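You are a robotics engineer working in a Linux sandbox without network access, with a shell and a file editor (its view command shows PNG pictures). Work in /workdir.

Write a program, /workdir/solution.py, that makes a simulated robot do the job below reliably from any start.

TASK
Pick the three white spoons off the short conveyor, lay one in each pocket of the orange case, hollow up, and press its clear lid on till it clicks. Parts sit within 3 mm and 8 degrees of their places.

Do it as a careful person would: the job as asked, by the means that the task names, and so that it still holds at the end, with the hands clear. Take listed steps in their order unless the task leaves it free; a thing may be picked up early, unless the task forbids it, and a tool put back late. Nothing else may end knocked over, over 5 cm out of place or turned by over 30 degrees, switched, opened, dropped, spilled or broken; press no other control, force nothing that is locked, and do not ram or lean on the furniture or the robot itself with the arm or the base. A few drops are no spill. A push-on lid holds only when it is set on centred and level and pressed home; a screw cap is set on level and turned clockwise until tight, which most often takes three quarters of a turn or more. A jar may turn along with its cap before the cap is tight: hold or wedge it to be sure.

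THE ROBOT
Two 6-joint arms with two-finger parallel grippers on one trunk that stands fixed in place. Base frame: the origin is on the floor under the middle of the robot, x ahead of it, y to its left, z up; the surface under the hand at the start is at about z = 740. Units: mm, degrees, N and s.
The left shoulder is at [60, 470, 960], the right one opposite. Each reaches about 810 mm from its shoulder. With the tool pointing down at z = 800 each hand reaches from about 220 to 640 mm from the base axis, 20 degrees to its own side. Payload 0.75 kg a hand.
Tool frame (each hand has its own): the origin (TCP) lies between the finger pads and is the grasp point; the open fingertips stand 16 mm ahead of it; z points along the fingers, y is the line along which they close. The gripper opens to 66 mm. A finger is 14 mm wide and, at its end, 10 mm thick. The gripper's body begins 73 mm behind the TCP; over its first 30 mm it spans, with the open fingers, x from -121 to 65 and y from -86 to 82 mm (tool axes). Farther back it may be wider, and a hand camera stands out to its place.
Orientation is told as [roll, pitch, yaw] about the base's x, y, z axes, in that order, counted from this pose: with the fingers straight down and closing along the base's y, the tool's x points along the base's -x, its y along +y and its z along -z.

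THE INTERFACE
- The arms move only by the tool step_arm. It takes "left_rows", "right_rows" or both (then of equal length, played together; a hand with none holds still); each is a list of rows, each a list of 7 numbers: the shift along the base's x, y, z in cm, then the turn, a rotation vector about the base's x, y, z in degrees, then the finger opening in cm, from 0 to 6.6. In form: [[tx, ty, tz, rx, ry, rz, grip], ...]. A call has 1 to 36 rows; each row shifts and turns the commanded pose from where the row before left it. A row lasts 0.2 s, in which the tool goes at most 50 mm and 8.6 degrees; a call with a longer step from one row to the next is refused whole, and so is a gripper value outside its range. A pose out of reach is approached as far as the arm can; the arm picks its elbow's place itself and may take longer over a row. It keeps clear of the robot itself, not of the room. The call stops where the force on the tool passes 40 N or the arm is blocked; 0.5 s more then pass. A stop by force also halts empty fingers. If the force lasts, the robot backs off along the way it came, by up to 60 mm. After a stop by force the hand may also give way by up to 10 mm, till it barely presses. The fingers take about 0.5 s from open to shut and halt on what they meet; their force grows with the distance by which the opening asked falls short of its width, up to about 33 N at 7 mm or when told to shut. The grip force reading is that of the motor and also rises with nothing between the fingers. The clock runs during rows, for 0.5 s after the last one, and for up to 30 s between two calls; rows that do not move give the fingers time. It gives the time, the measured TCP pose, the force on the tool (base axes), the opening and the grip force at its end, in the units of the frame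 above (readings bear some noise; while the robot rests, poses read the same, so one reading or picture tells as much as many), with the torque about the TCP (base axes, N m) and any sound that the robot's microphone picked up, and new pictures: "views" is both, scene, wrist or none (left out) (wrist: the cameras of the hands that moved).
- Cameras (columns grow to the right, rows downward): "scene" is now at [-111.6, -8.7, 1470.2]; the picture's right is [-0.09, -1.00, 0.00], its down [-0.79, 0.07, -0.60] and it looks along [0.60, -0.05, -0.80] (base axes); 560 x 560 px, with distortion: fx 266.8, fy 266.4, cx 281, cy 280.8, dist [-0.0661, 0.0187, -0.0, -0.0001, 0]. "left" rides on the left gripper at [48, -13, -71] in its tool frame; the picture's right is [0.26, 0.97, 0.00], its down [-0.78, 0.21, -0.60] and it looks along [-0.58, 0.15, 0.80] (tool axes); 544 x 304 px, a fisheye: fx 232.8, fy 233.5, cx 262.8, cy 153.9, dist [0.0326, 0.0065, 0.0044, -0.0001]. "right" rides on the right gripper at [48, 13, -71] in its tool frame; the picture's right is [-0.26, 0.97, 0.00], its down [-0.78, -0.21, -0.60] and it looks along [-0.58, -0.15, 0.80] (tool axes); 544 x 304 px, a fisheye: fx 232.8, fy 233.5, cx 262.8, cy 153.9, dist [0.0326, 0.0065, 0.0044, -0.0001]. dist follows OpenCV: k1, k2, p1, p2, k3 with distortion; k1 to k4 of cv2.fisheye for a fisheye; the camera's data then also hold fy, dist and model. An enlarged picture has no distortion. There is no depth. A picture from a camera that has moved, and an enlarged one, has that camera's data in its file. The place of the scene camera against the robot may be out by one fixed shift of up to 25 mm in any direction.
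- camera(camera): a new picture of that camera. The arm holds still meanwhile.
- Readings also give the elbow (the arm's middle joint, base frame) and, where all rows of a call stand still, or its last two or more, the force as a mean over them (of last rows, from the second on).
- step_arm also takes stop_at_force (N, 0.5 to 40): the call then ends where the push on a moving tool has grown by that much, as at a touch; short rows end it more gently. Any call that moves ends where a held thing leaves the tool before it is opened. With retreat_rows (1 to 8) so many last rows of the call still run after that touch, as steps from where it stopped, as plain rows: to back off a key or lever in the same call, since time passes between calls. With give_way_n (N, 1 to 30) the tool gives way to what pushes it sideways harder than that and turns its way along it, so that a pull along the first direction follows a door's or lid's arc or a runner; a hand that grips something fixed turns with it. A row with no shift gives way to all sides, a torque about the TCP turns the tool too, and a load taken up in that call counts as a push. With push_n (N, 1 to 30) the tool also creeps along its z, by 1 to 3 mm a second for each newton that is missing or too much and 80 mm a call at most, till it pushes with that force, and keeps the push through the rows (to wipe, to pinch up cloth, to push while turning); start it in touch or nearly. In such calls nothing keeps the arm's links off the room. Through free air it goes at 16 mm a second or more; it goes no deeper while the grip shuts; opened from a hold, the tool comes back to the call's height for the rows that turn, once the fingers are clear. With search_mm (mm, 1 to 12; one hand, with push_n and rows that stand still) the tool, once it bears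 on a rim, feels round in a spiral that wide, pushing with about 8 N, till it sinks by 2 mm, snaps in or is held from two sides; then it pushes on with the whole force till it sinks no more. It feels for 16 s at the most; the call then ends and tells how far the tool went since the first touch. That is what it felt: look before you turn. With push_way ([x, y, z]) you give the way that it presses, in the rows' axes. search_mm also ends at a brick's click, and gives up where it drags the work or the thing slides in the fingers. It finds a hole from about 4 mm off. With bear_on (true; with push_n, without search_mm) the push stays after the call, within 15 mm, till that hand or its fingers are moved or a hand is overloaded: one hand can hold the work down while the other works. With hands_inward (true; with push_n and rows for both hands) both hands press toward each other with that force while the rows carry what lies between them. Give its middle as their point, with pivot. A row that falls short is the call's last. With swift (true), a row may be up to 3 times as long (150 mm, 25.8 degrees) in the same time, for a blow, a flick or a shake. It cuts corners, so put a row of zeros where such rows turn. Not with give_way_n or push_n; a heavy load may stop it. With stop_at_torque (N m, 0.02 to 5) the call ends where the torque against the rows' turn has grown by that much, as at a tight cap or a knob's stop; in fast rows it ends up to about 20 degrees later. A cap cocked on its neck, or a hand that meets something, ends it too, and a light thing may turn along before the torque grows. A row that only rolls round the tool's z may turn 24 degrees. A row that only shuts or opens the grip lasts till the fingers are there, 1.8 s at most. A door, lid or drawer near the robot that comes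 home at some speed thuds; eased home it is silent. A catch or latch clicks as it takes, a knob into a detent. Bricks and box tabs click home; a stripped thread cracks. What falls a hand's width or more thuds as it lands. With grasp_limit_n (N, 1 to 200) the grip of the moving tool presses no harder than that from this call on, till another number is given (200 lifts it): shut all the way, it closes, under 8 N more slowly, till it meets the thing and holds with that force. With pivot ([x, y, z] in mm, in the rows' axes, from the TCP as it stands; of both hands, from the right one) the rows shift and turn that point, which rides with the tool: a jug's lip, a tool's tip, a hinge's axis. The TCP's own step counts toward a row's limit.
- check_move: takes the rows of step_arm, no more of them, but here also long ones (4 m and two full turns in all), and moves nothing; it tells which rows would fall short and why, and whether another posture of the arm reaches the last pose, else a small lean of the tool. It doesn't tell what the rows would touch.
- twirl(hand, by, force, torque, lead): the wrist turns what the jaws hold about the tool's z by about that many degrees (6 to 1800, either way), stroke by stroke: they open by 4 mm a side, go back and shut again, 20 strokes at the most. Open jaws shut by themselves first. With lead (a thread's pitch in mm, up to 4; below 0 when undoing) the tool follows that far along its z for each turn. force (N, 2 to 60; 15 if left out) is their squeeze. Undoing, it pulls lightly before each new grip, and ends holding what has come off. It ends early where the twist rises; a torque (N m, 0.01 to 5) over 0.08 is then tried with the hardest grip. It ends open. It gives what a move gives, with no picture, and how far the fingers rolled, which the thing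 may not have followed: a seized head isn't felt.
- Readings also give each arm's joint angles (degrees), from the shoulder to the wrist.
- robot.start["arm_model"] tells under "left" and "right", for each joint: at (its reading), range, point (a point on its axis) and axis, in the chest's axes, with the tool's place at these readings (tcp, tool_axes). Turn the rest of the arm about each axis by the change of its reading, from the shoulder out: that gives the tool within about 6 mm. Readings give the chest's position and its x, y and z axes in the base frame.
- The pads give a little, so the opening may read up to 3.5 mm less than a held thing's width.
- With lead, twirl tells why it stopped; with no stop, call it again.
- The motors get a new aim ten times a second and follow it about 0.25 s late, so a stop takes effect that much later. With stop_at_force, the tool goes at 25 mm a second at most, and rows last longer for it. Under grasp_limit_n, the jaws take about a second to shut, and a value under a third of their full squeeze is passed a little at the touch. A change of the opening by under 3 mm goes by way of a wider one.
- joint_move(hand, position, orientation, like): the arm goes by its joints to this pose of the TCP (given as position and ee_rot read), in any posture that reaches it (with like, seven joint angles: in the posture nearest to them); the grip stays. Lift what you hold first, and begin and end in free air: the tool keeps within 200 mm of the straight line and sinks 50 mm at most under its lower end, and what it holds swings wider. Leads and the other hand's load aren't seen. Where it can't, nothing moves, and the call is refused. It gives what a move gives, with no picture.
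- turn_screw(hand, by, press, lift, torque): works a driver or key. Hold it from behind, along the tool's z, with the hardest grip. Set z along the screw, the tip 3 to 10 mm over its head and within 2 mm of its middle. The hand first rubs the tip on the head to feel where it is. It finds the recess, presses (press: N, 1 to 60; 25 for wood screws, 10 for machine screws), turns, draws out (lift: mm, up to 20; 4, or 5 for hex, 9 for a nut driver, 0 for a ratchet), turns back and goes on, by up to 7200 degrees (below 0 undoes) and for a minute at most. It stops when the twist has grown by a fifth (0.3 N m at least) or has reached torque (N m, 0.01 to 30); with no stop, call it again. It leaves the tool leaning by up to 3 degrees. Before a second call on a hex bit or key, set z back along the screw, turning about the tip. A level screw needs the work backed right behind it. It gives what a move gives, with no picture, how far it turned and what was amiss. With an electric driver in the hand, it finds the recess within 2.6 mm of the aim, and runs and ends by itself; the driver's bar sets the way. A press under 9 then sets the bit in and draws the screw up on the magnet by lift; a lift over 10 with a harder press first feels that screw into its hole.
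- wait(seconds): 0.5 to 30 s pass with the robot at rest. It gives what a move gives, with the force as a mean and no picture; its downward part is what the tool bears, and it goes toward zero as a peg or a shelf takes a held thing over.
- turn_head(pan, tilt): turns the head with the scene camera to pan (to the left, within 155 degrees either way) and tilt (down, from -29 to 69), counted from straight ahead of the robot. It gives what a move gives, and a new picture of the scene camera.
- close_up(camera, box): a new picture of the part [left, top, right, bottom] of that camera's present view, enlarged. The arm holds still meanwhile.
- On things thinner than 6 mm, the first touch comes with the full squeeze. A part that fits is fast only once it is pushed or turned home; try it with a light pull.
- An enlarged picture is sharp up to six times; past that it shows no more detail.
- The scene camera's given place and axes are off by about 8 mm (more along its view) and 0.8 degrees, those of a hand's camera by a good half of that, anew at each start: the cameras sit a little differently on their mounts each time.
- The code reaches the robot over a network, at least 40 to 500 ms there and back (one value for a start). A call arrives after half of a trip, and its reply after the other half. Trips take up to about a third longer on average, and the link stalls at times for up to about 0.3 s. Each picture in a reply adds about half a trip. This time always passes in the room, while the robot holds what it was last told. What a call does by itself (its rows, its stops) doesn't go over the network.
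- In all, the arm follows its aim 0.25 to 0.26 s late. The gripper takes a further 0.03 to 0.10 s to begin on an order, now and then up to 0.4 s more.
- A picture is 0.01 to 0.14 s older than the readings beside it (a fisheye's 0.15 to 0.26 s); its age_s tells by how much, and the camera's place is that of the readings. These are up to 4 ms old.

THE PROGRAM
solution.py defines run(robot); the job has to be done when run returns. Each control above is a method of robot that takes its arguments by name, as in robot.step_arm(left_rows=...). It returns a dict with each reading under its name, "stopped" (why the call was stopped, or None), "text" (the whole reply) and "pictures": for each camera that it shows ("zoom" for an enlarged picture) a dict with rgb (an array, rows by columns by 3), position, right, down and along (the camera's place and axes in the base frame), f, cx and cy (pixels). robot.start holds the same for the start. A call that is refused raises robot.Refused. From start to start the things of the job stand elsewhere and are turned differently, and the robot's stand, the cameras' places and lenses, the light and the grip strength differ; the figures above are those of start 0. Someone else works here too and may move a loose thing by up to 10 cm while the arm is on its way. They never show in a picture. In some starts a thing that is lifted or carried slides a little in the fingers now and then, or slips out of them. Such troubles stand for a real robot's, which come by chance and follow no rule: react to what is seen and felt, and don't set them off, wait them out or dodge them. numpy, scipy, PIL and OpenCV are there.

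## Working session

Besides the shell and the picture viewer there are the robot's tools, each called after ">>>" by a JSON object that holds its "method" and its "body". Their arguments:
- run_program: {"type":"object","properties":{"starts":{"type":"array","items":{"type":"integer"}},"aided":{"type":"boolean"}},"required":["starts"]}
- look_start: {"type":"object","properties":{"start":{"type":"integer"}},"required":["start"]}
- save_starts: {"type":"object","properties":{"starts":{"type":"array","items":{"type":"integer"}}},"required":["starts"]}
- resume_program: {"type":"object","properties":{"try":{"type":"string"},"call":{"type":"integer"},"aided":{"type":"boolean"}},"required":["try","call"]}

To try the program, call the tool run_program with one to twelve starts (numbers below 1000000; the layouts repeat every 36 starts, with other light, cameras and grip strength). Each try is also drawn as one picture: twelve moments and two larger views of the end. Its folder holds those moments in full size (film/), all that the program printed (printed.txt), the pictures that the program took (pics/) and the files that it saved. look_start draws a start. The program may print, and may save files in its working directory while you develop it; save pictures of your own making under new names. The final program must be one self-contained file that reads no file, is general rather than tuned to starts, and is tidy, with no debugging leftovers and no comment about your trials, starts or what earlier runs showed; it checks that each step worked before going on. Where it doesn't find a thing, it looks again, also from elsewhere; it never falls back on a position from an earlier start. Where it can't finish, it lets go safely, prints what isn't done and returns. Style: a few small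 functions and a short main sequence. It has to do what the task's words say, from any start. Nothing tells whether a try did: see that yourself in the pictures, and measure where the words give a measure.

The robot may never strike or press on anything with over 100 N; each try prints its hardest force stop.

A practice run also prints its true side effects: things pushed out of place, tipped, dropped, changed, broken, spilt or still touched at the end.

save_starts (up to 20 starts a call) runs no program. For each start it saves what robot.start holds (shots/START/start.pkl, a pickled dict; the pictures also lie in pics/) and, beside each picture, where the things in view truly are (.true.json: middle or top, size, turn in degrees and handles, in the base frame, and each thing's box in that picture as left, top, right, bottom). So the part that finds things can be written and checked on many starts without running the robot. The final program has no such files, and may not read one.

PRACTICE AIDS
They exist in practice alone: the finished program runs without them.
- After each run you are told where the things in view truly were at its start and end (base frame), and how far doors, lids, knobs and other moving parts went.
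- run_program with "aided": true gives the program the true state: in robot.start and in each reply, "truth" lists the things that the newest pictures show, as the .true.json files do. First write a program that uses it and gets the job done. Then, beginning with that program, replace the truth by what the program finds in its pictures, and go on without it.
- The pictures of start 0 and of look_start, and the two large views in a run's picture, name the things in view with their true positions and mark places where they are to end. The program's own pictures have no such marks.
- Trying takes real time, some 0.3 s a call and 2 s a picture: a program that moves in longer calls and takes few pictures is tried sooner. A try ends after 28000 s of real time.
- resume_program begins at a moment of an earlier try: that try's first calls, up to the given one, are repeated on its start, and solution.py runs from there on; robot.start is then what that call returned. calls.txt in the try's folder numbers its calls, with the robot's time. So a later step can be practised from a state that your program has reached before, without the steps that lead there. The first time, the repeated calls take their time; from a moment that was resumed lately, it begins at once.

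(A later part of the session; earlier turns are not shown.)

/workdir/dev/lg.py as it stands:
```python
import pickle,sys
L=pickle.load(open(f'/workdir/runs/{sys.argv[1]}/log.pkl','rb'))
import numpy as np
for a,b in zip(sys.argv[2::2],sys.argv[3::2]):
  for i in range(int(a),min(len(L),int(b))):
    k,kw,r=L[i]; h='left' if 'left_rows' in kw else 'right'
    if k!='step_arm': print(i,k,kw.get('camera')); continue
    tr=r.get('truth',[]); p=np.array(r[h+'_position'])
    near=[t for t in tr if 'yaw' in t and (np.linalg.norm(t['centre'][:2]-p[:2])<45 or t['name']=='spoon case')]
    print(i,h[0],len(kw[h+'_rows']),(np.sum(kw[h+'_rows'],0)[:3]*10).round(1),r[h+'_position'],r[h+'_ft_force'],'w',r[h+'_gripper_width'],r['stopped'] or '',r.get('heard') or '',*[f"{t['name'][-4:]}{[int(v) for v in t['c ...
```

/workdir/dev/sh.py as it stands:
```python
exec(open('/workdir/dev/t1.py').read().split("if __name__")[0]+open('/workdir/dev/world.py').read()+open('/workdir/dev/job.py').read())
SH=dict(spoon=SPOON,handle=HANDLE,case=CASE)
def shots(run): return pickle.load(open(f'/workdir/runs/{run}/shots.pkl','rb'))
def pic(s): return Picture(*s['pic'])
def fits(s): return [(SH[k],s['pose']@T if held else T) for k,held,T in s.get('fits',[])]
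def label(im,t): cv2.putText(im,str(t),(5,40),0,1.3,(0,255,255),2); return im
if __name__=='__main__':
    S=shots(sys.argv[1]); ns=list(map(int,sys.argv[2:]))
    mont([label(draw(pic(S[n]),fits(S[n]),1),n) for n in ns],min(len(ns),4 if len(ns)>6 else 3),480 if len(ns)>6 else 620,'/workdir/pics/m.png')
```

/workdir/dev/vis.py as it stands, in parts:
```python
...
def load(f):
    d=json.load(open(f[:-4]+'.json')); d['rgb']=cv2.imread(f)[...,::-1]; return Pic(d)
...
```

```bash
cd /workdir && for s in 38 39; do echo == $s; grep -v "not to be seen\|case False" runs/022_start$s/printed.txt | cut -c1-200; done; ls -la runs/022_start36
```

```text
== 38
calibrated 36 [array([ 2.4,  0.1,  0. , -4.3, -1.9, -1.6]), array([ 1.3, -0.2, -0. , -2.1, -1.1,  1. ])] [array([-4.6,  1. ,  2.4,  0.1,  0. ,  0.1]), array([ 1.4,  3.6, -1. ,  0.2,  0.2, -0.1])]
survey 38 113.3 case (394.3 131.9 740.0 y-77.9 r-0.1 p0.0) lid (402.4 -105.9 740.0 y89.8 r-0.0 p-0.0) [(505, 222, 810), (542, -92, 810), (535, -11, 810)] set()
plan 38 spoon left from (505.0 221.8 810.0 y130.4 r-0.0 p0.0) lean -0 roll 0 to 0
    40 long spoon (505.7 218.7 809.5 y130.1 r0.0 p0.3) d [ 0.7 -3.  -0.5 -0.3] 0.77 true [505.0, 223.0, 814.0] y130.0 t0
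    42 long spoon (505.9 218.8 809.8 y130.1 r-0.0 p0.5) d [ 0.2  0.1  0.3 -0. ] 0.82 true [505.0, 223.0, 814.0] y130.0 t0
    gripped 45 32.9 7.0
    48 held long spoon [-3.4  0.4 -1.1  0.4 -1.1 -1.8] 0.72 true [383.0, 192.0, 866.0] y15.0 t3
    48 spoon case (393.5 132.3 740.7 y-77.9 r-0.1 p0.0) d [-0.9  0.4  0.7  0.1] 0.82 true [394.0, 132.0, 750.0] y-78.0 t0
    50 held long spoon [ 0.5 -0.2 -0.6 -0.4  1.3 -0.4] 0.82 true [381.0, 192.0, 785.0] y12.0 t0
    50 spoon case (393.8 132.8 739.8 y-77.7 r-0.1 p0.0) d [ 0.3  0.5 -0.9  0.1] 0.75 true [394.0, 132.0, 750.0] y-78.0 t0
    56 spoon case (393.5 132.6 740.2 y-77.8 r-0.1 p0.0) d [-0.3 -0.2  0.3 -0.1] 0.67 true [394.0, 132.0, 750.0] y-78.0 t0
    56 long spoon (380.9 193.2 753.9 y13.9 r-0.1 p0.3) d [-0.   1.9 -0.3  1.7] 0.79 true [382.0, 193.0, 758.0] y14.0 t0
survey 61 168.3 case (394.3 132.0 740.1 y-78.0 r-0.1 p0.0) lid (402.4 -105.9 740.0 y89.8 r-0.0 p-0.0) [(542, -92, 810), (535, -11, 810)] {0}
plan 61 spoon left from (535.4 -10.7 810.0 y-14.5 r0.0 p0.0) lean 40 roll 0 to 1
    64 long spoon (533.3 -11.9 810.2 y-15.1 r-0.2 p-0.1) d [-2.1 -1.3  0.2 -0.6] 0.92 true [536.0, -11.0, 814.0] y-14.0 t0
    66 long spoon (533.2 -12.5 810.0 y-15.0 r-0.2 p-0.2) d [-0.1 -0.5 -0.2  0.1] 0.82 true [536.0, -11.0, 814.0] y-14.0 t0
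Starting the step again: the fingers missed the spoon
survey 79 212.8 case (394.3 132.0 740.1 y-77.9 r-0.1 p0.0) lid (402.4 -106.0 740.0 y89.9 r-0.0 p-0.0) [(555, -18, 810), (542, -92, 810)] {0}
plan 79 spoon left from (554.7 -17.8 810.0 y-19.3 r0.0 p0.0) lean 40 roll 0 to 1
    82 FAILED spot long spoon expected (554.7 -17.8 810.0 y-19.3 r0.0 p0.0) last (545.7 -101.5 810.0 y112.2 r-0.0 p-0.0) 0.22 true [520.0, 42.0, 814.0] y-20.0 t0
Starting the step again: a thing is no longer where it was
survey 87 240.4 case (394.3 132.0 740.1 y-78.0 r-0.1 p0.0) lid (402.4 -106.0 740.0 y90.0 r-0.0 p-0.0) [(520, 42, 810), (542, -92, 810)] {0}
plan 87 spoon left from (520.4 41.8 810.0 y-20.8 r0.0 p0.0) lean 20 roll 0 to 1
    90 long spoon (518.7 40.8 810.0 y-20.7 r-0.1 p-0.0) d [-1.7 -1.   0.1  0. ] 0.66 true [520.0, 42.0, 814.0] y-20.0 t0
    92 long spoon (518.5 40.4 810.0 y-20.6 r-0.2 p0.0) d [-0.2 -0.4 -0.   0.1] 0.69 true [520.0, 42.0, 814.0] y-20.0 t0
    gripped 98 32.8 7.1
    101 held long spoon [ 0.6  0.6  0.2  2.4  1.  -5.4] 0.77 true [378.0, 65.0, 868.0] y18.0 t4
    101 spoon case (392.8 132.9 738.9 y-77.9 r-0.1 p0.0) d [-1.5  0.8 -1.1  0. ] 0.80 true [394.0, 132.0, 750.0] y-78.0 t0
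    103 held long spoon [ 0.1  0.  -0.1 -0.   1.1 -0.2] 0.70 true [406.0, 74.0, 784.0] y13.0 t1
    103 spoon case (392.5 132.7 739.6 y-77.7 r-0.1 p0.0) d [-0.3 -0.1  0.7  0.2] 0.77 true [394.0, 132.0, 750.0] y-78.0 t0
    114 spoon case (392.0 133.7 740.0 y-78.1 r-0.1 p0.0) d [-0.6  0.9  0.3 -0.4] 0.76 true [394.0, 134.0, 750.0] y-78.0 t0
    114 long spoon (404.0 77.1 753.9 y12.6 r-0.1 p0.1) d [-0.3  2.1 -0.2  0.8] 0.80 true [406.0, 77.0, 758.0] y13.0 t0
survey 119 309.1 case (393.7 133.0 740.1 y-78.3 r-0.1 p0.0) lid (402.4 -106.0 740.0 y90.0 r-0.0 p-0.0) [(542, -92, 810)] {0, 2}
plan 119 spoon right from (541.8 -92.4 810.0 y-66.3 r0.0 p0.0) lean 30 roll 4 to (522.3 10.0 810.0 y-90.0 r0.0 p0.0)
    121 long spoon (544.9 -89.5 811.0 y-66.4 r-0.0 p0.2) d [ 3.   2.9  1.  -0.1] 0.74 true [542.0, -92.0, 814.0] y-66.0 t0
    123 long spoon (544.9 -89.0 811.2 y-66.4 r-0.1 p0.2) d [-0.   0.5  0.2  0. ] 0.76 true [542.0, -92.0, 814.0] y-66.0 t0
    gripped 129 33.1 8.0
survey 140 353.6 case (393.7 132.9 740.1 y-78.3 r-0.1 p0.0) lid (402.4 -105.9 740.0 y89.8 r-0.0 p-0.0) [(523, 6, 810)] {0, 2}
plan 140 spoon left from (523.4 6.3 810.0 y-90.4 r0.0 p-0.0) lean 30 roll 0 to 0
    142 long spoon (523.0 3.6 810.9 y-90.2 r-0.0 p0.1) d [-0.4 -2.7  0.9  0.2] 0.92 true [524.0, 7.0, 814.0] y-90.0 t0
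    144 long spoon (522.6 3.7 810.6 y-90.2 r-0.1 p0.2) d [-0.4  0.  -0.3 -0. ] 0.77 true [524.0, 7.0, 814.0] y-90.0 t0
    gripped 150 32.9 8.1
    154 held long spoon [ 0.4 -0.3  1.6 -2.   1.5  2.7] 0.81 true [341.0, 122.0, 875.0] y9.0 t5
    154 spoon case (393.4 134.5 740.0 y-78.1 r-0.1 p0.0) d [-0.3  1.5 -0.1  0.2] 0.84 true [394.0, 134.0, 750.0] y-78.0 t0
    156 held long spoon [ 0.  -0.  -0.1 -0.1  0.2 -0.1] 0.78 true [391.0, 136.0, 783.0] y12.0 t2
    156 spoon case (393.0 133.5 739.4 y-78.1 r-0.1 p0.0) d [-0.4 -1.  -0.6  0. ] 0.70 true [394.0, 134.0, 750.0] y-78.0 t0
    168 spoon case (393.0 133.7 739.1 y-78.2 r-0.0 p0.0) d [ 0.1  0.3 -0.3 -0. ] 0.64 true [394.0, 134.0, 750.0] y-78.0 t0
    168 long spoon (392.6 135.2 753.4 y12.3 r-0.1 p0.0) d [-0.4  1.5  0.3  0.5] 0.79 true [393.0, 134.0, 758.0] y13.0 t0
survey 172 425.7 case (393.8 132.8 740.1 y-78.3 r-0.0 p0.0) lid (402.4 -106.0 740.0 y90.0 r-0.0 p-0.0) [] {0, 1, 2}
plan 172 lid right from (402.4 -106.0 740.0 y90.0 r-0.0 p-0.0) lean -0 roll 0 to (366.3 -95.0 740.0 y90.0 r0.0 p0.0)
    174 case lid (405.2 -109.5 739.3 y89.7 r-0.2 p-0.0) d [ 2.8 -3.5 -0.7 -0.2] 0.86 true [403.0, -107.0, 757.0] y-90.0 t0
    176 case lid (405.0 -109.6 738.7 y89.6 r0.3 p-0.1) d [-0.2 -0.1 -0.6 -0.1] 0.90 true [403.0, -107.0, 757.0] y-90.0 t0
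    gripped 182 15.1 32.8
survey 193 475.2 case (393.8 132.8 740.1 y-78.3 r-0.0 p0.0) lid (365.9 -92.3 740.0 y89.7 r-0.0 p-0.0) [] {0, 1, 2}
plan 193 lid left from (365.9 -92.3 740.0 y89.7 r-0.0 p-0.0) lean 20 roll 0 to 1
    195 case lid (363.3 -94.3 740.4 y90.1 r-0.2 p-0.1) d [-2.6 -2.   0.4  0.4] 0.86 true [366.0, -94.0, 757.0] y-90.0 t0
    197 case lid (363.0 -93.4 740.7 y89.9 r0.5 p-0.1) d [-0.3  0.9  0.4 -0.1] 0.90 true [366.0, -94.0, 757.0] y-90.0 t0
    gripped 203 15.2 33.0
    206 held case lid [ 1.9 -0.  -0.6 -0.  -0.  -0. ] 0.72 true [386.0, 168.0, 902.0] y-78.0 t1
    206 spoon case (393.7 131.6 738.4 y-78.2 r-0.0 p0.0) d [-0.1 -1.3 -1.7  0.1] 0.69 true [394.0, 134.0, 750.0] y-78.0 t0
    208 held case lid [ 0.   0.  -0.1 -0.  -0.  -0. ] 0.92 true [390.0, 135.0, 829.0] y-78.0 t0
    208 spoon case (394.0 132.8 739.0 y-78.2 r-0.0 p0.0) d [ 0.3  1.2  0.6 -0. ] 0.72 true [394.0, 134.0, 750.0] y-78.0 t0
    hooked 216 [1. 1.] [-6.5  5.1  1.1 -0.1  0.2  0.2] [7.3, -2.6, -3.9] true [388.0, 139.0, 750.0] y-78.0 t0 lid [-1.  0. 22.] 0.0 t0
  # 217 528.6  snap
    pressed 218 True [2.6, -1.0, 7.6] true [389.0, 135.0, 751.0] y-78.0 t0 lid [ 0.  0. 20.] 0.0 t0
Not done: 3 of 3 spoons are in their pockets, and the lid is not pressed on.
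== 39
calibrated 36 [array([-1.7, -0.4,  0. ,  5. , -0.1, -1.1]), array([-0.4, -0.3,  0.6,  0.4,  1. , -2. ])] [array([ 1.4, -1.9,  0.6, -0.4,  0.5,  0. ]), array([ 0. , -0.5, 10.8,  0.1,  0.3,  0.5])]
survey 38 101.0 case (387.4 164.6 740.0 y-91.4 r0.1 p0.0) lid (375.3 -137.7 740.0 y90.6 r-0.0 p-0.0) [(552, 25, 810), (542, 108, 810), (530, 359, 810)] set()
plan 38 spoon left from (530.2 358.5 809.9 y-42.1 r-0.0 p-0.0) lean -0 roll 0 to 0
    40 long spoon (533.6 359.3 811.8 y-49.9 r-0.1 p0.5) d [ 3.4  0.8  1.9 -7.7] 0.70 true [532.0, 363.0, 814.0] y-51.0 t7
    42 long spoon (533.3 359.0 812.0 y-50.5 r-0.3 p1.1) d [-0.3 -0.3  0.2 -0.6] 0.87 true [532.0, 363.0, 814.0] y-51.0 t7
    gripped 48 32.9 7.5
    51 held long spoon [ 1.2 -0.2  1.4  1.3 -4.5 -0. ] 0.57 true [390.0, 228.0, 863.0] y-2.0 t6
    51 spoon case (388.7 163.9 739.0 y-90.6 r0.1 p0.0) d [ 1.3 -0.7 -1.   0.8] 0.60 true [386.0, 166.0, 750.0] y-91.0 t0
    53 held long spoon [ 0.1 -0.1  0.1  1.2 -1.4  0.2] 0.87 true [383.0, 227.0, 781.0] y-1.0 t3
    53 spoon case (388.7 164.8 739.6 y-91.1 r0.1 p0.0) d [ 0.   0.9  0.5 -0.4] 0.62 true [386.0, 166.0, 750.0] y-91.0 t0
    61 spoon case (389.7 159.1 739.3 y-91.4 r0.1 p0.0) d [ 1.  -5.8 -0.3 -0.4] 0.56 true [387.0, 161.0, 750.0] y-92.0 t0
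    61 long spoon (392.5 220.6 754.1 y0.3 r-0.0 p-0.0) d [1.3 1.5 0.9 1.8] 0.92 true [390.0, 223.0, 758.0] y0.0 t0
survey 65 142.6 case (388.6 159.2 740.0 y-91.9 r0.1 p0.1) lid (375.3 -137.7 740.0 y90.6 r-0.0 p-0.0) [(552, 25, 810), (542, 108, 810)] {0}
plan 65 spoon left from (541.6 108.2 810.0 y-83.7 r0.0 p0.0) lean 10 roll 0 to 1
    67 long spoon (544.7 107.1 810.4 y-83.3 r-0.0 p0.2) d [ 3.  -1.   0.5  0.4] 0.77 true [544.0, 109.0, 814.0] y-83.0 t0
    69 long spoon (544.9 106.8 810.2 y-83.2 r-0.1 p0.3) d [ 0.2 -0.3 -0.3  0.1] 0.73 true [544.0, 109.0, 814.0] y-83.0 t0
    gripped 75 32.8 7.5
    79 held long spoon [-0.9  0.1  0.8 -0.3  0.1  0.4] 0.75 true [368.0, 103.0, 868.0] y-3.0 t2
    79 spoon case (387.6 158.4 740.0 y-91.4 r0.1 p0.0) d [-1.  -0.8 -0.1  0.5] 0.87 true [387.0, 161.0, 750.0] y-92.0 t0
    81 held long spoon [ 0.1 -0.   0.1 -0.4  0.2 -0.1] 0.80 true [387.0, 103.0, 786.0] y-2.0 t1
    81 spoon case (386.9 157.9 738.7 y-91.4 r0.1 p0.0) d [-0.6 -0.5 -1.2  0. ] 0.83 true [387.0, 161.0, 750.0] y-92.0 t0
    90 spoon case (386.9 158.1 738.7 y-91.5 r0.1 p0.0) d [ 0.   0.2 -0.1 -0.2] 0.74 true [387.0, 161.0, 750.0] y-92.0 t0
    90 long spoon (384.6 98.0 752.9 y-1.6 r-0.1 p0.3) d [-0.7 -0.1  0.2 -0.1] 0.74 true [384.0, 100.0, 758.0] y-2.0 t0
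survey 95 195.9 case (388.5 159.3 740.0 y-91.9 r0.1 p0.0) lid (375.3 -137.7 740.0 y90.5 r-0.0 p-0.0) [(552, 25, 810)] {0, 2}
plan 95 spoon left from (552.2 25.0 810.0 y162.5 r-0.0 p-0.0) lean 30 roll 0 to (388.5 25.0 740.0 y180.0 r0.0 p0.0)
    98 long spoon (554.9 21.4 809.5 y162.6 r0.1 p0.1) d [ 2.7 -3.6 -0.5  0.1] 0.71 true [554.0, 24.0, 814.0] y162.0 t0
    100 long spoon (554.9 21.2 809.1 y162.6 r0.2 p0.1) d [ 0.  -0.2 -0.4 -0. ] 0.76 true [554.0, 24.0, 814.0] y162.0 t0
    gripped 106 33.0 8.0
survey 117 241.0 case (388.5 159.3 740.0 y-91.9 r0.1 p0.0) lid (375.3 -137.7 740.0 y90.6 r-0.0 p-0.0) [(389, 27, 740)] {0, 2}
plan 117 spoon left from (389.2 27.3 740.0 y179.2 r-0.0 p0.0) lean -0 roll 0 to 0
    120 long spoon (388.6 24.0 739.4 y179.2 r0.1 p-0.1) d [-0.6 -3.3 -0.6 -0. ] 0.88 true [388.0, 26.0, 744.0] y179.0 t0
    122 long spoon (388.1 23.9 738.0 y179.2 r0.2 p-0.4) d [-0.5 -0.1 -1.4  0.1] 0.90 true [388.0, 26.0, 744.0] y179.0 t0
    gripped 128 33.2 7.7
    131 held long spoon [ 2.2  0.  -0.3  0.3  0.3 -0.2] 0.78 true [384.0, 160.0, 865.0] y-2.0 t3
    131 spoon case (388.8 159.0 740.1 y-91.6 r0.1 p0.0) d [ 0.2 -0.2  0.1  0.3] 0.73 true [387.0, 161.0, 750.0] y-92.0 t0
    133 held long spoon [ 0.1 -0.  -0.1  0.   0.1 -0.1] 0.93 true [386.0, 162.0, 785.0] y-2.0 t0
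    133 spoon case (389.4 159.1 739.1 y-91.6 r0.1 p0.0) d [ 0.7  0.1 -1.   0. ] 0.71 true [387.0, 161.0, 750.0] y-92.0 t0
    140 spoon case (389.5 159.1 739.3 y-91.7 r0.1 p0.0) d [ 0.   0.   0.2 -0.1] 0.73 true [387.0, 161.0, 750.0] y-92.0 t0
    140 long spoon (389.1 159.4 753.9 y-2.0 r0.1 p0.1) d [-0.4  0.3  0.6 -0.4] 0.84 true [386.0, 161.0, 758.0] y-2.0 t0
survey 144 290.9 case (388.4 159.3 740.0 y-91.9 r0.2 p0.0) lid (375.3 -137.7 740.0 y90.5 r-0.0 p-0.0) [] {0, 1, 2}
plan 144 lid right from (375.3 -137.7 740.0 y90.5 r-0.0 p-0.0) lean 10 roll 0 to (364.5 -50.0 740.0 y90.0 r0.0 p0.0)
    146 case lid (371.3 -142.1 738.6 y89.8 r-0.2 p-0.0) d [-4.  -4.4 -1.3 -0.8] 0.86 true [373.0, -141.0, 757.0] y90.0 t0
    148 case lid (370.9 -142.6 738.0 y90.5 r-0.3 p0.0) d [-0.4 -0.4 -0.6  0.7] 0.90 true [373.0, -141.0, 757.0] y90.0 t0
    gripped 153 15.4 32.9
survey 164 328.7 case (388.4 159.3 740.1 y-91.9 r0.2 p0.0) lid (367.6 -49.0 740.0 y90.0 r-0.0 p0.0) [] {0, 1, 2}
plan 164 lid left from (367.6 -49.0 740.0 y90.0 r-0.0 p0.0) lean 10 roll 0 to 1
    166 case lid (367.4 -52.2 738.6 y90.2 r-0.3 p-0.1) d [-0.3 -3.2 -1.4  0.2] 0.86 true [366.0, -51.0, 757.0] y90.0 t0
    168 case lid (367.1 -51.9 737.1 y90.0 r-0.2 p0.0) d [-0.3  0.3 -1.5 -0.1] 0.90 true [366.0, -51.0, 757.0] y90.0 t0
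    gripped 174 15.2 33.0
    177 held case lid [ 0.2  0.2 -0.1  0.  -0.   0. ] 0.91 true [388.0, 179.0, 900.0] y88.0 t1
    177 spoon case (387.7 159.2 736.3 y-91.6 r0.2 p0.0) d [-0.7 -0.  -3.7  0.4] 0.68 true [387.0, 161.0, 750.0] y-92.0 t0
    179 held case lid [ 0.1  0.1  0.  -0.  -0.   0. ] 0.87 true [386.0, 160.0, 831.0] y88.0 t0
    179 spoon case (387.5 159.7 736.7 y-91.6 r0.2 p0.0) d [-0.2  0.4  0.3 -0. ] 0.51 true [387.0, 161.0, 750.0] y-92.0 t0
    hooked 186 [1. 1.] [-5.4  6.   1.4 -0.1 -0.1  0.2] [6.0, -4.1, -3.2] true [381.0, 167.0, 750.0] y-92.0 t0 lid [-1.  0. 22.] 0.0 t0
  # 187 368.3  snap
    pressed 188 True [1.3, 0.2, 6.2] true [382.0, 164.0, 751.0] y-91.0 t0 lid [ 0.  0. 20.] 0.0 t0
Not done: 3 of 3 spoons are in their pockets, and the lid is not pressed on.
total 288460
drwxr-xr-x  4 agent agent      4096 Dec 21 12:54 .
drwxr-xr-x 41 agent agent      4096 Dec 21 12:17 ..
-rw-r--r--  1 agent agent     15852 Jan  1  1970 calls.txt
drwxr-xr-x  2 agent agent      4096 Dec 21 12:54 film
-rw-r--r--  1 agent agent    862151 Jan  1  1970 film.png
-rw-r--r--  1 agent agent 294407353 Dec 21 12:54 log.pkl
drwxr-xr-x  2 agent agent     20480 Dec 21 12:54 pics
-rw-r--r--  1 agent agent      2019 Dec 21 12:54 printed.txt
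-rw-r--r--  1 agent agent     45334 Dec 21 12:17 solution.py
```

View /workdir/runs/022_start38/film.png

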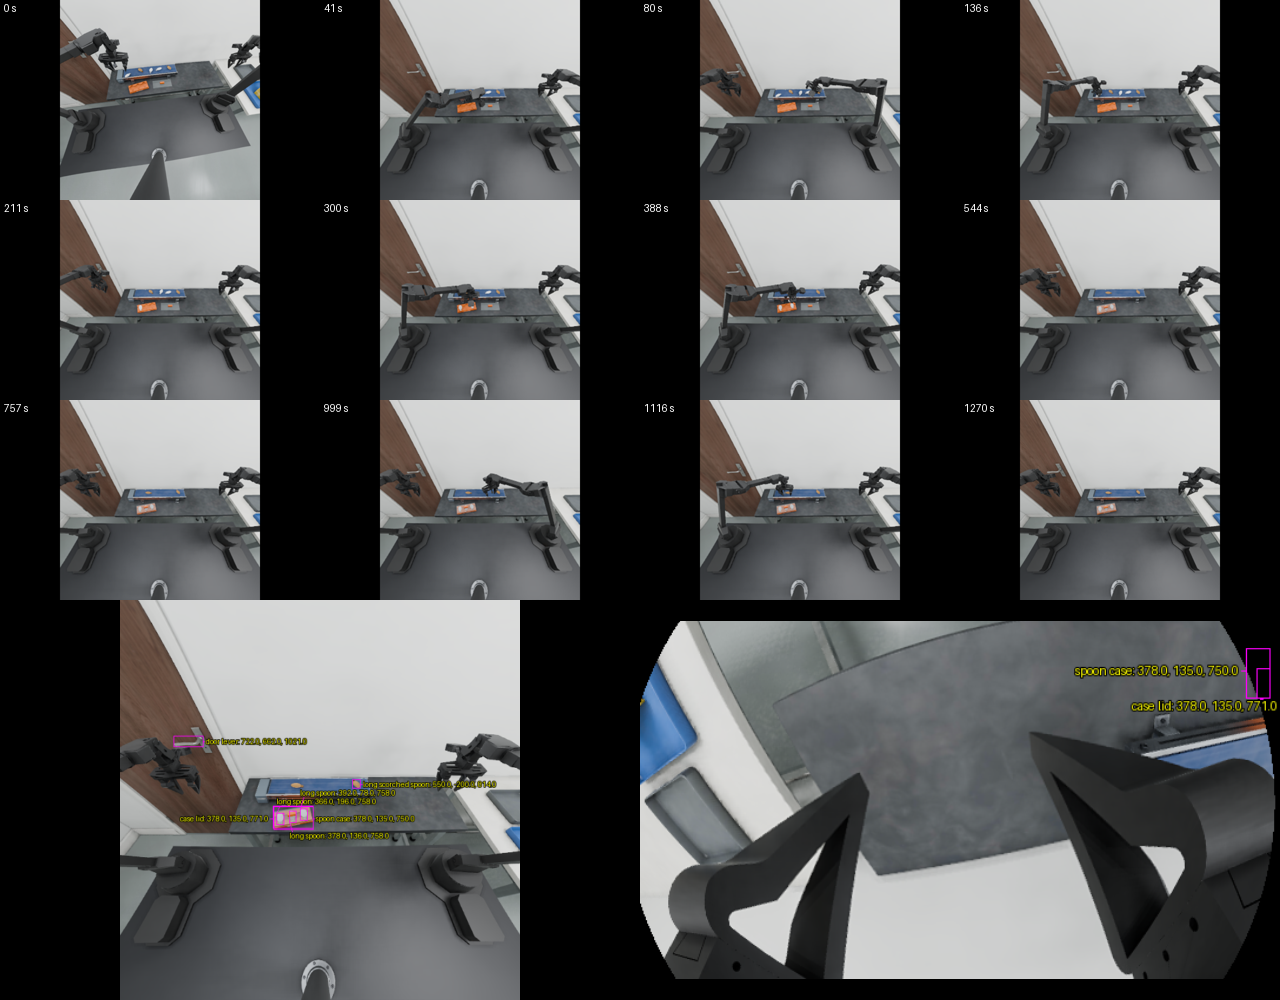

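```bash
cd /workdir && df -h . | tail -1; cat > dev/mv.py <<'E'
"""where things moved: python3 mv.py RUN [name]"""
import pickle,sys,numpy as np
L=pickle.load(open(f'/workdir/runs/{sys.argv[1]}/log.pkl','rb')); seen={}
for i,(k,kw,r) in enumerate(L):
    for t in r.get('truth',[]):
        if 'yaw' not in t or (len(sys.argv)>2 and sys.argv[2] not in t['name']): continue
        key=(t['name'],*t['centre'])
        if not any(k[0]==key[0] and np.linalg.norm(np.subtract(k[1:],key[1:]))<2 for k in seen):
            h='left' if 'left_rows' in kw else 'right'
            print(i,k,t['name'],t['centre'],t['yaw'],t['tilt'],h,r.get(h+'_position'))
        seen[key]=i
E
python3 dev/mv.py 022_start38 scorch; python3 dev/lg.py 022_start38 62 88
```

```text
/dev/vda        252G  4.0G   78G   5% /
0 start long scorched spoon [555.0, 95.0, 814.0] 38.0 0 right [347.8, -687.8, 965.5]
5 step_arm long scorched spoon [550.0, -200.0, 814.0] -160.0 0 right [380.2, -331.5, 1052.3]
98 step_arm long scorched spoon [539.0, 119.0, 814.0] 81.0 0 left [520.2, 56.5, 826.7]
62 l 36 [ 186.  -437.4 -143.8] [508.9, 61.5, 858.1] [-6.7, 8.5, 1.0] w 48.2   case[394, 132, 750] -78 t0
63 l 3 [-13.7 -34.4  -7.4] [495.8, 26.9, 849.6] [-6.3, 8.0, 1.0] w 48.2   case[394, 132, 750] -78 t0
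64 close_up left
65 l 5 [ 43.4 -15.   -9.7] [535.9, 7.5, 838.9] [-9.4, 10.8, 1.8] w 48.2   case[394, 132, 750] -78 t0 poon[536, -11, 814] -14 t0
66 close_up left
67 l 3 [ -0.2   1.6 -20.5] [538.1, 7.0, 823.0] [-2.1, 1.5, 2.9] w 48.2   case[394, 132, 750] -78 t0 poon[536, -11, 814] -14 t0
68 l 2 [ 0.   1.7 11.9] [537.3, 8.7, 821.8] [9.4, -12.3, -0.8] w 48.2   case[394, 132, 750] -78 t0 poon[536, -11, 814] -14 t0
69 l 2 [-1.3  2.1 -1.5] [536.0, 11.3, 822.2] [9.4, -11.7, -1.8] w 48.2   case[394, 132, 750] -78 t0 poon[536, -11, 814] -14 t0
70 l 2 [ -4.5  -2.3 -14.1] [535.1, 12.0, 822.6] [-4.8, 7.6, 5.5] w 47.9   case[394, 132, 750] -78 t0 poon[536, -11, 814] -14 t0
71 l 2 [ 0.7 -1.2 -2. ] [535.2, 11.7, 822.5] [-10.6, 12.9, 6.9] w 47.4   case[394, 132, 750] -78 t0 poon[536, -11, 814] -14 t0
72 l 2 [0. 0. 0.] [533.5, 4.7, 821.9] [1.0, -1.5, 4.4] w 15.1   case[394, 132, 750] -78 t0 poon[554, -21, 816] -19 t34
73 l 2 [0. 0. 0.] [536.4, 10.5, 822.3] [-3.2, 2.6, 7.7] w 43.7   case[394, 132, 750] -78 t0 poon[555, -17, 814] -19 t0
74 l 4 [ 0.9 -2.6 48.9] [534.1, 12.7, 841.9] [0.3, -0.3, -4.7] w 44.1   case[394, 132, 750] -78 t0 poon[555, -17, 814] -19 t0
75 l 3 [-0.6 -0.4 23.4] [534.4, 11.3, 866.6] [0.3, 1.1, -4.4] w 65.9   case[394, 132, 750] -78 t0 poon[555, -17, 814] -19 t0
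76 l 36 [-144.9  465.3  109.8] [392.5, 468.1, 1001.4] [3.5, -0.8, 0.9] w 65.9   case[394, 132, 750] -78 t0
77 l 7 [-65.7  22.5  18.9] [327.8, 491.1, 1022.7] [6.3, 0.2, 1.9] w 65.9   case[394, 132, 750] -78 t0
78 close_up scene
79 close_up scene
80 l 36 [ 220.4 -381.1 -142.8] [542.8, 116.7, 872.4] [-7.5, 6.9, 0.2] w 48.6   case[394, 132, 750] -78 t0 poon[555, 95, 814] 38 t0
81 l 7 [-27.2 -94.5 -22.2] [517.6, 22.2, 849.7] [-7.0, 9.6, 1.1] w 48.6   case[394, 132, 750] -78 t0 poon[520, 42, 814] -20 t0
82 close_up left
83 l 3 [ 1.  -1.9 29.9] [517.4, 22.5, 860.4] [0.4, -0.1, -4.5] w 65.8   case[394, 132, 750] -78 t0 poon[520, 42, 814] -20 t0
84 l 36 [-132.4  453.7  115.2] [390.0, 466.7, 1001.2] [6.3, -0.6, 1.5] w 65.8   case[394, 132, 750] -78 t0
85 l 7 [-61.2  23.   19.9] [328.0, 489.8, 1023.8] [7.0, -0.2, 1.0] w 65.8   case[394, 132, 750] -78 t0
86 close_up scene
87 close_up scene
```

```bash
cd /workdir && python3 - <<'E'
import pickle,numpy as np
L=pickle.load(open('runs/022_start38/log.pkl','rb'))
for i in list(range(64,75))+list(range(88,102)):
    k,kw,r=L[i]
    if k=='step_arm': print(i,np.sum(kw['left_rows'],0)[:6].round(2),r['left_position'],r['left_ee_rot'],r['left_joint angles'],r['left_gripper_width'],[(t['name'][5:9],t['centre'],t['yaw']) for t in r.get('truth',[]) if 'spoon' in t['name'] and abs(t['centre'][1]-60)<90 and t['centre'][2]>800])
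E
cp runs/022_start38/solution.py runs/022_start38/sol.py; cat dev/rp.py | head -8; OMP_NUM_THREADS=1 python3 dev/rp.py 022_start38; python3 dev/sh.py 022_start38 64 66 90 92 101 103
```

```text
65 [ 4.34 -1.5  -0.97 -1.32 -2.12 -1.  ] [535.9, 7.5, 838.9] [3.3, 36.5, 172.8] [50.5, 54.3, 0.0, 52.6, -30.1, 46.8, -122.1] 48.2 [('spoo', [536.0, -11.0, 814.0], -14.0), ('scor', [555.0, 95.0, 814.0], 38.0)]
67 [-0.02  0.16 -2.05 -0.21  0.24  0.4 ] [538.1, 7.0, 823.0] [3.6, 36.6, 172.8] [50.3, 55.9, 0.0, 52.8, -30.8, 44.8, -121.2] 48.2 [('spoo', [536.0, -11.0, 814.0], -14.0), ('scor', [555.0, 95.0, 814.0], 38.0)]
68 [ 0.    0.17  1.19 -0.98 -0.67  0.41] [537.3, 8.7, 821.8] [4.3, 36.9, 173.8] [50.3, 55.3, 0.0, 54.2, -31.6, 43.8, -119.5] 48.2 [('spoo', [536.0, -11.0, 814.0], -14.0), ('scor', [555.0, 95.0, 814.0], 38.0)]
69 [-0.13  0.21 -0.15  0.7   0.33 -0.28] [536.0, 11.3, 822.2] [4.1, 36.6, 173.6] [50.2, 54.7, 0.0, 55.2, -31.5, 43.6, -119.6] 48.2 [('spoo', [536.0, -11.0, 814.0], -14.0), ('scor', [555.0, 95.0, 814.0], 38.0)]
70 [-0.45 -0.23 -1.41  1.04  0.71 -0.43] [535.1, 12.0, 822.6] [3.5, 36.4, 173.3] [50.3, 54.8, 0.0, 54.9, -31.5, 44.3, -119.9] 47.9 [('spoo', [536.0, -11.0, 814.0], -14.0), ('scor', [555.0, 95.0, 814.0], 38.0)]
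71 [ 0.07 -0.12 -0.2  -0.18 -0.06 -0.12] [535.2, 11.7, 822.5] [3.4, 36.3, 173.1] [50.3, 54.9, 0.0, 54.8, -31.3, 44.4, -120.2] 47.4 [('spoo', [536.0, -11.0, 814.0], -14.0), ('scor', [555.0, 95.0, 814.0], 38.0)]
72 [0. 0. 0. 0. 0. 0.] [533.5, 4.7, 821.9] [3.8, 37.0, 172.5] [50.8, 55.4, 0.0, 54.1, -31.6, 43.9, -120.1] 15.1 [('spoo', [554.0, -21.0, 816.0], -19.0), ('scor', [555.0, 95.0, 814.0], 38.0)]
73 [0. 0. 0. 0. 0. 0.] [536.4, 10.5, 822.3] [3.6, 36.5, 173.1] [50.3, 55.2, 0.0, 54.2, -31.3, 44.4, -120.3] 43.7 [('spoo', [555.0, -17.0, 814.0], -19.0), ('scor', [555.0, 95.0, 814.0], 38.0)]
74 [ 0.09 -0.26  4.89 -0.99 -0.6  -0.3 ] [534.1, 12.7, 841.9] [2.6, 35.2, 172.5] [50.2, 53.5, 0.0, 53.1, -28.7, 48.0, -123.6] 44.1 [('spoo', [555.0, -17.0, 814.0], -19.0), ('scor', [555.0, 95.0, 814.0], 38.0)]
88 [  19.51  -27.59  -11.83    7.9   -16.01 -143.55] [518.2, 219.6, 898.7] [6.9, 5.0, -137.3] [29.7, 31.4, 0.0, 75.8, -3.0, 64.6, -106.9] 47.9 [('spoo', [520.0, 42.0, 814.0], -20.0), ('scor', [555.0, 95.0, 814.0], 38.0)]
89 [ -1.72 -15.32  -4.39   7.27  -8.95 -55.57] [502.1, 67.5, 853.7] [2.7, 14.0, 165.9] [43.8, 47.0, 0.0, 57.2, -5.2, 62.3, -148.8] 47.9 [('spoo', [520.0, 42.0, 814.0], -20.0), ('scor', [555.0, 95.0, 814.0], 38.0)]
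91 [ 2.04 -1.06 -0.71 -1.46 -2.19 -0.23] [518.5, 53.5, 845.5] [3.5, 16.4, 165.3] [43.9, 51.2, 0.0, 51.3, -5.6, 61.5, -149.4] 47.9 [('spoo', [520.0, 42.0, 814.0], -20.0), ('scor', [555.0, 95.0, 814.0], 38.0)]
93 [ 0.03  0.15 -2.06  0.08  0.17  0.61] [521.5, 51.1, 833.2] [3.9, 17.1, 165.4] [43.8, 52.4, 0.0, 51.6, -5.6, 59.3, -149.3] 47.9 [('spoo', [520.0, 42.0, 814.0], -20.0), ('scor', [555.0, 95.0, 814.0], 40.0)]
94 [ 0.02  0.36  0.67 -0.42 -0.52  0.45] [521.0, 52.7, 833.1] [3.9, 17.8, 165.4] [43.8, 51.5, 0.0, 53.4, -6.1, 57.6, -149.0] 47.7 [('spoo', [520.0, 42.0, 814.0], -20.0), ('scor', [555.0, 96.0, 814.0], 39.0)]
95 [-0.37  0.61 -2.01  1.48  1.91  0.45] [521.0, 53.8, 832.5] [3.8, 17.8, 165.5] [43.8, 51.5, 0.0, 53.6, -6.3, 57.6, -148.8] 47.7 [('spoo', [520.0, 42.0, 814.0], -20.0), ('scor', [555.0, 97.0, 814.0], 39.0)]
96 [-0.05  0.2  -0.43  0.3   0.77  0.34] [521.1, 53.8, 832.6] [3.7, 17.6, 165.6] [43.8, 51.7, 0.0, 53.1, -6.2, 58.2, -148.8] 47.7 [('spoo', [520.0, 42.0, 814.0], -20.0), ('scor', [555.0, 97.0, 814.0], 39.0)]
97 [-0.26  0.33 -0.78  0.64  1.   -0.05] [521.1, 53.8, 832.5] [3.7, 17.3, 165.5] [43.7, 51.9, 0.0, 52.7, -6.1, 58.5, -148.9] 47.7 [('spoo', [520.0, 42.0, 814.0], -20.0), ('scor', [555.0, 97.0, 814.0], 39.0)]
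98 [0. 0. 0. 0. 0. 0.] [520.2, 56.5, 826.7] [4.0, 16.3, 166.2] [43.4, 52.1, 0.0, 53.2, -5.3, 58.6, -148.9] 32.8 [('spoo', [521.0, 44.0, 815.0], -14.0), ('scor', [539.0, 119.0, 814.0], 81.0)]
99 [ 0.22 -0.32  5.8  -1.14 -1.03 -0.45] [513.3, 67.9, 839.9] [2.0, 12.8, 166.4] [43.1, 51.3, 0.0, 51.5, -5.0, 65.0, -149.2] 32.8 [('spoo', [514.0, 57.0, 827.0], -13.0), ('scor', [539.0, 119.0, 814.0], 81.0)]
100 [-14.66   0.91   2.6    2.49  -2.76  32.22] [374.2, 77.0, 878.2] [-0.2, 17.4, -162.3] [58.0, 31.8, 0.0, 80.7, -18.8, 64.5, -96.6] 32.8 [('spoo', [377.0, 65.0, 868.0], 18.0), ('scor', [539.0, 119.0, 814.0], 81.0)]
"""python3 rp.py RUN : replay with the solution that ran, cache the shots"""
import sys,pickle,os,io,contextlib
sys.path.insert(0,'/workdir/dev')
run_=sys.argv[1]; d=f'/workdir/runs/{run_}'
import glob
sol=(glob.glob(d+'/sol.py')+glob.glob(f'/workdir/dev/sols/{run_[:3]}.py'))[0]
exec(open(sol).read())
class Replay:
```

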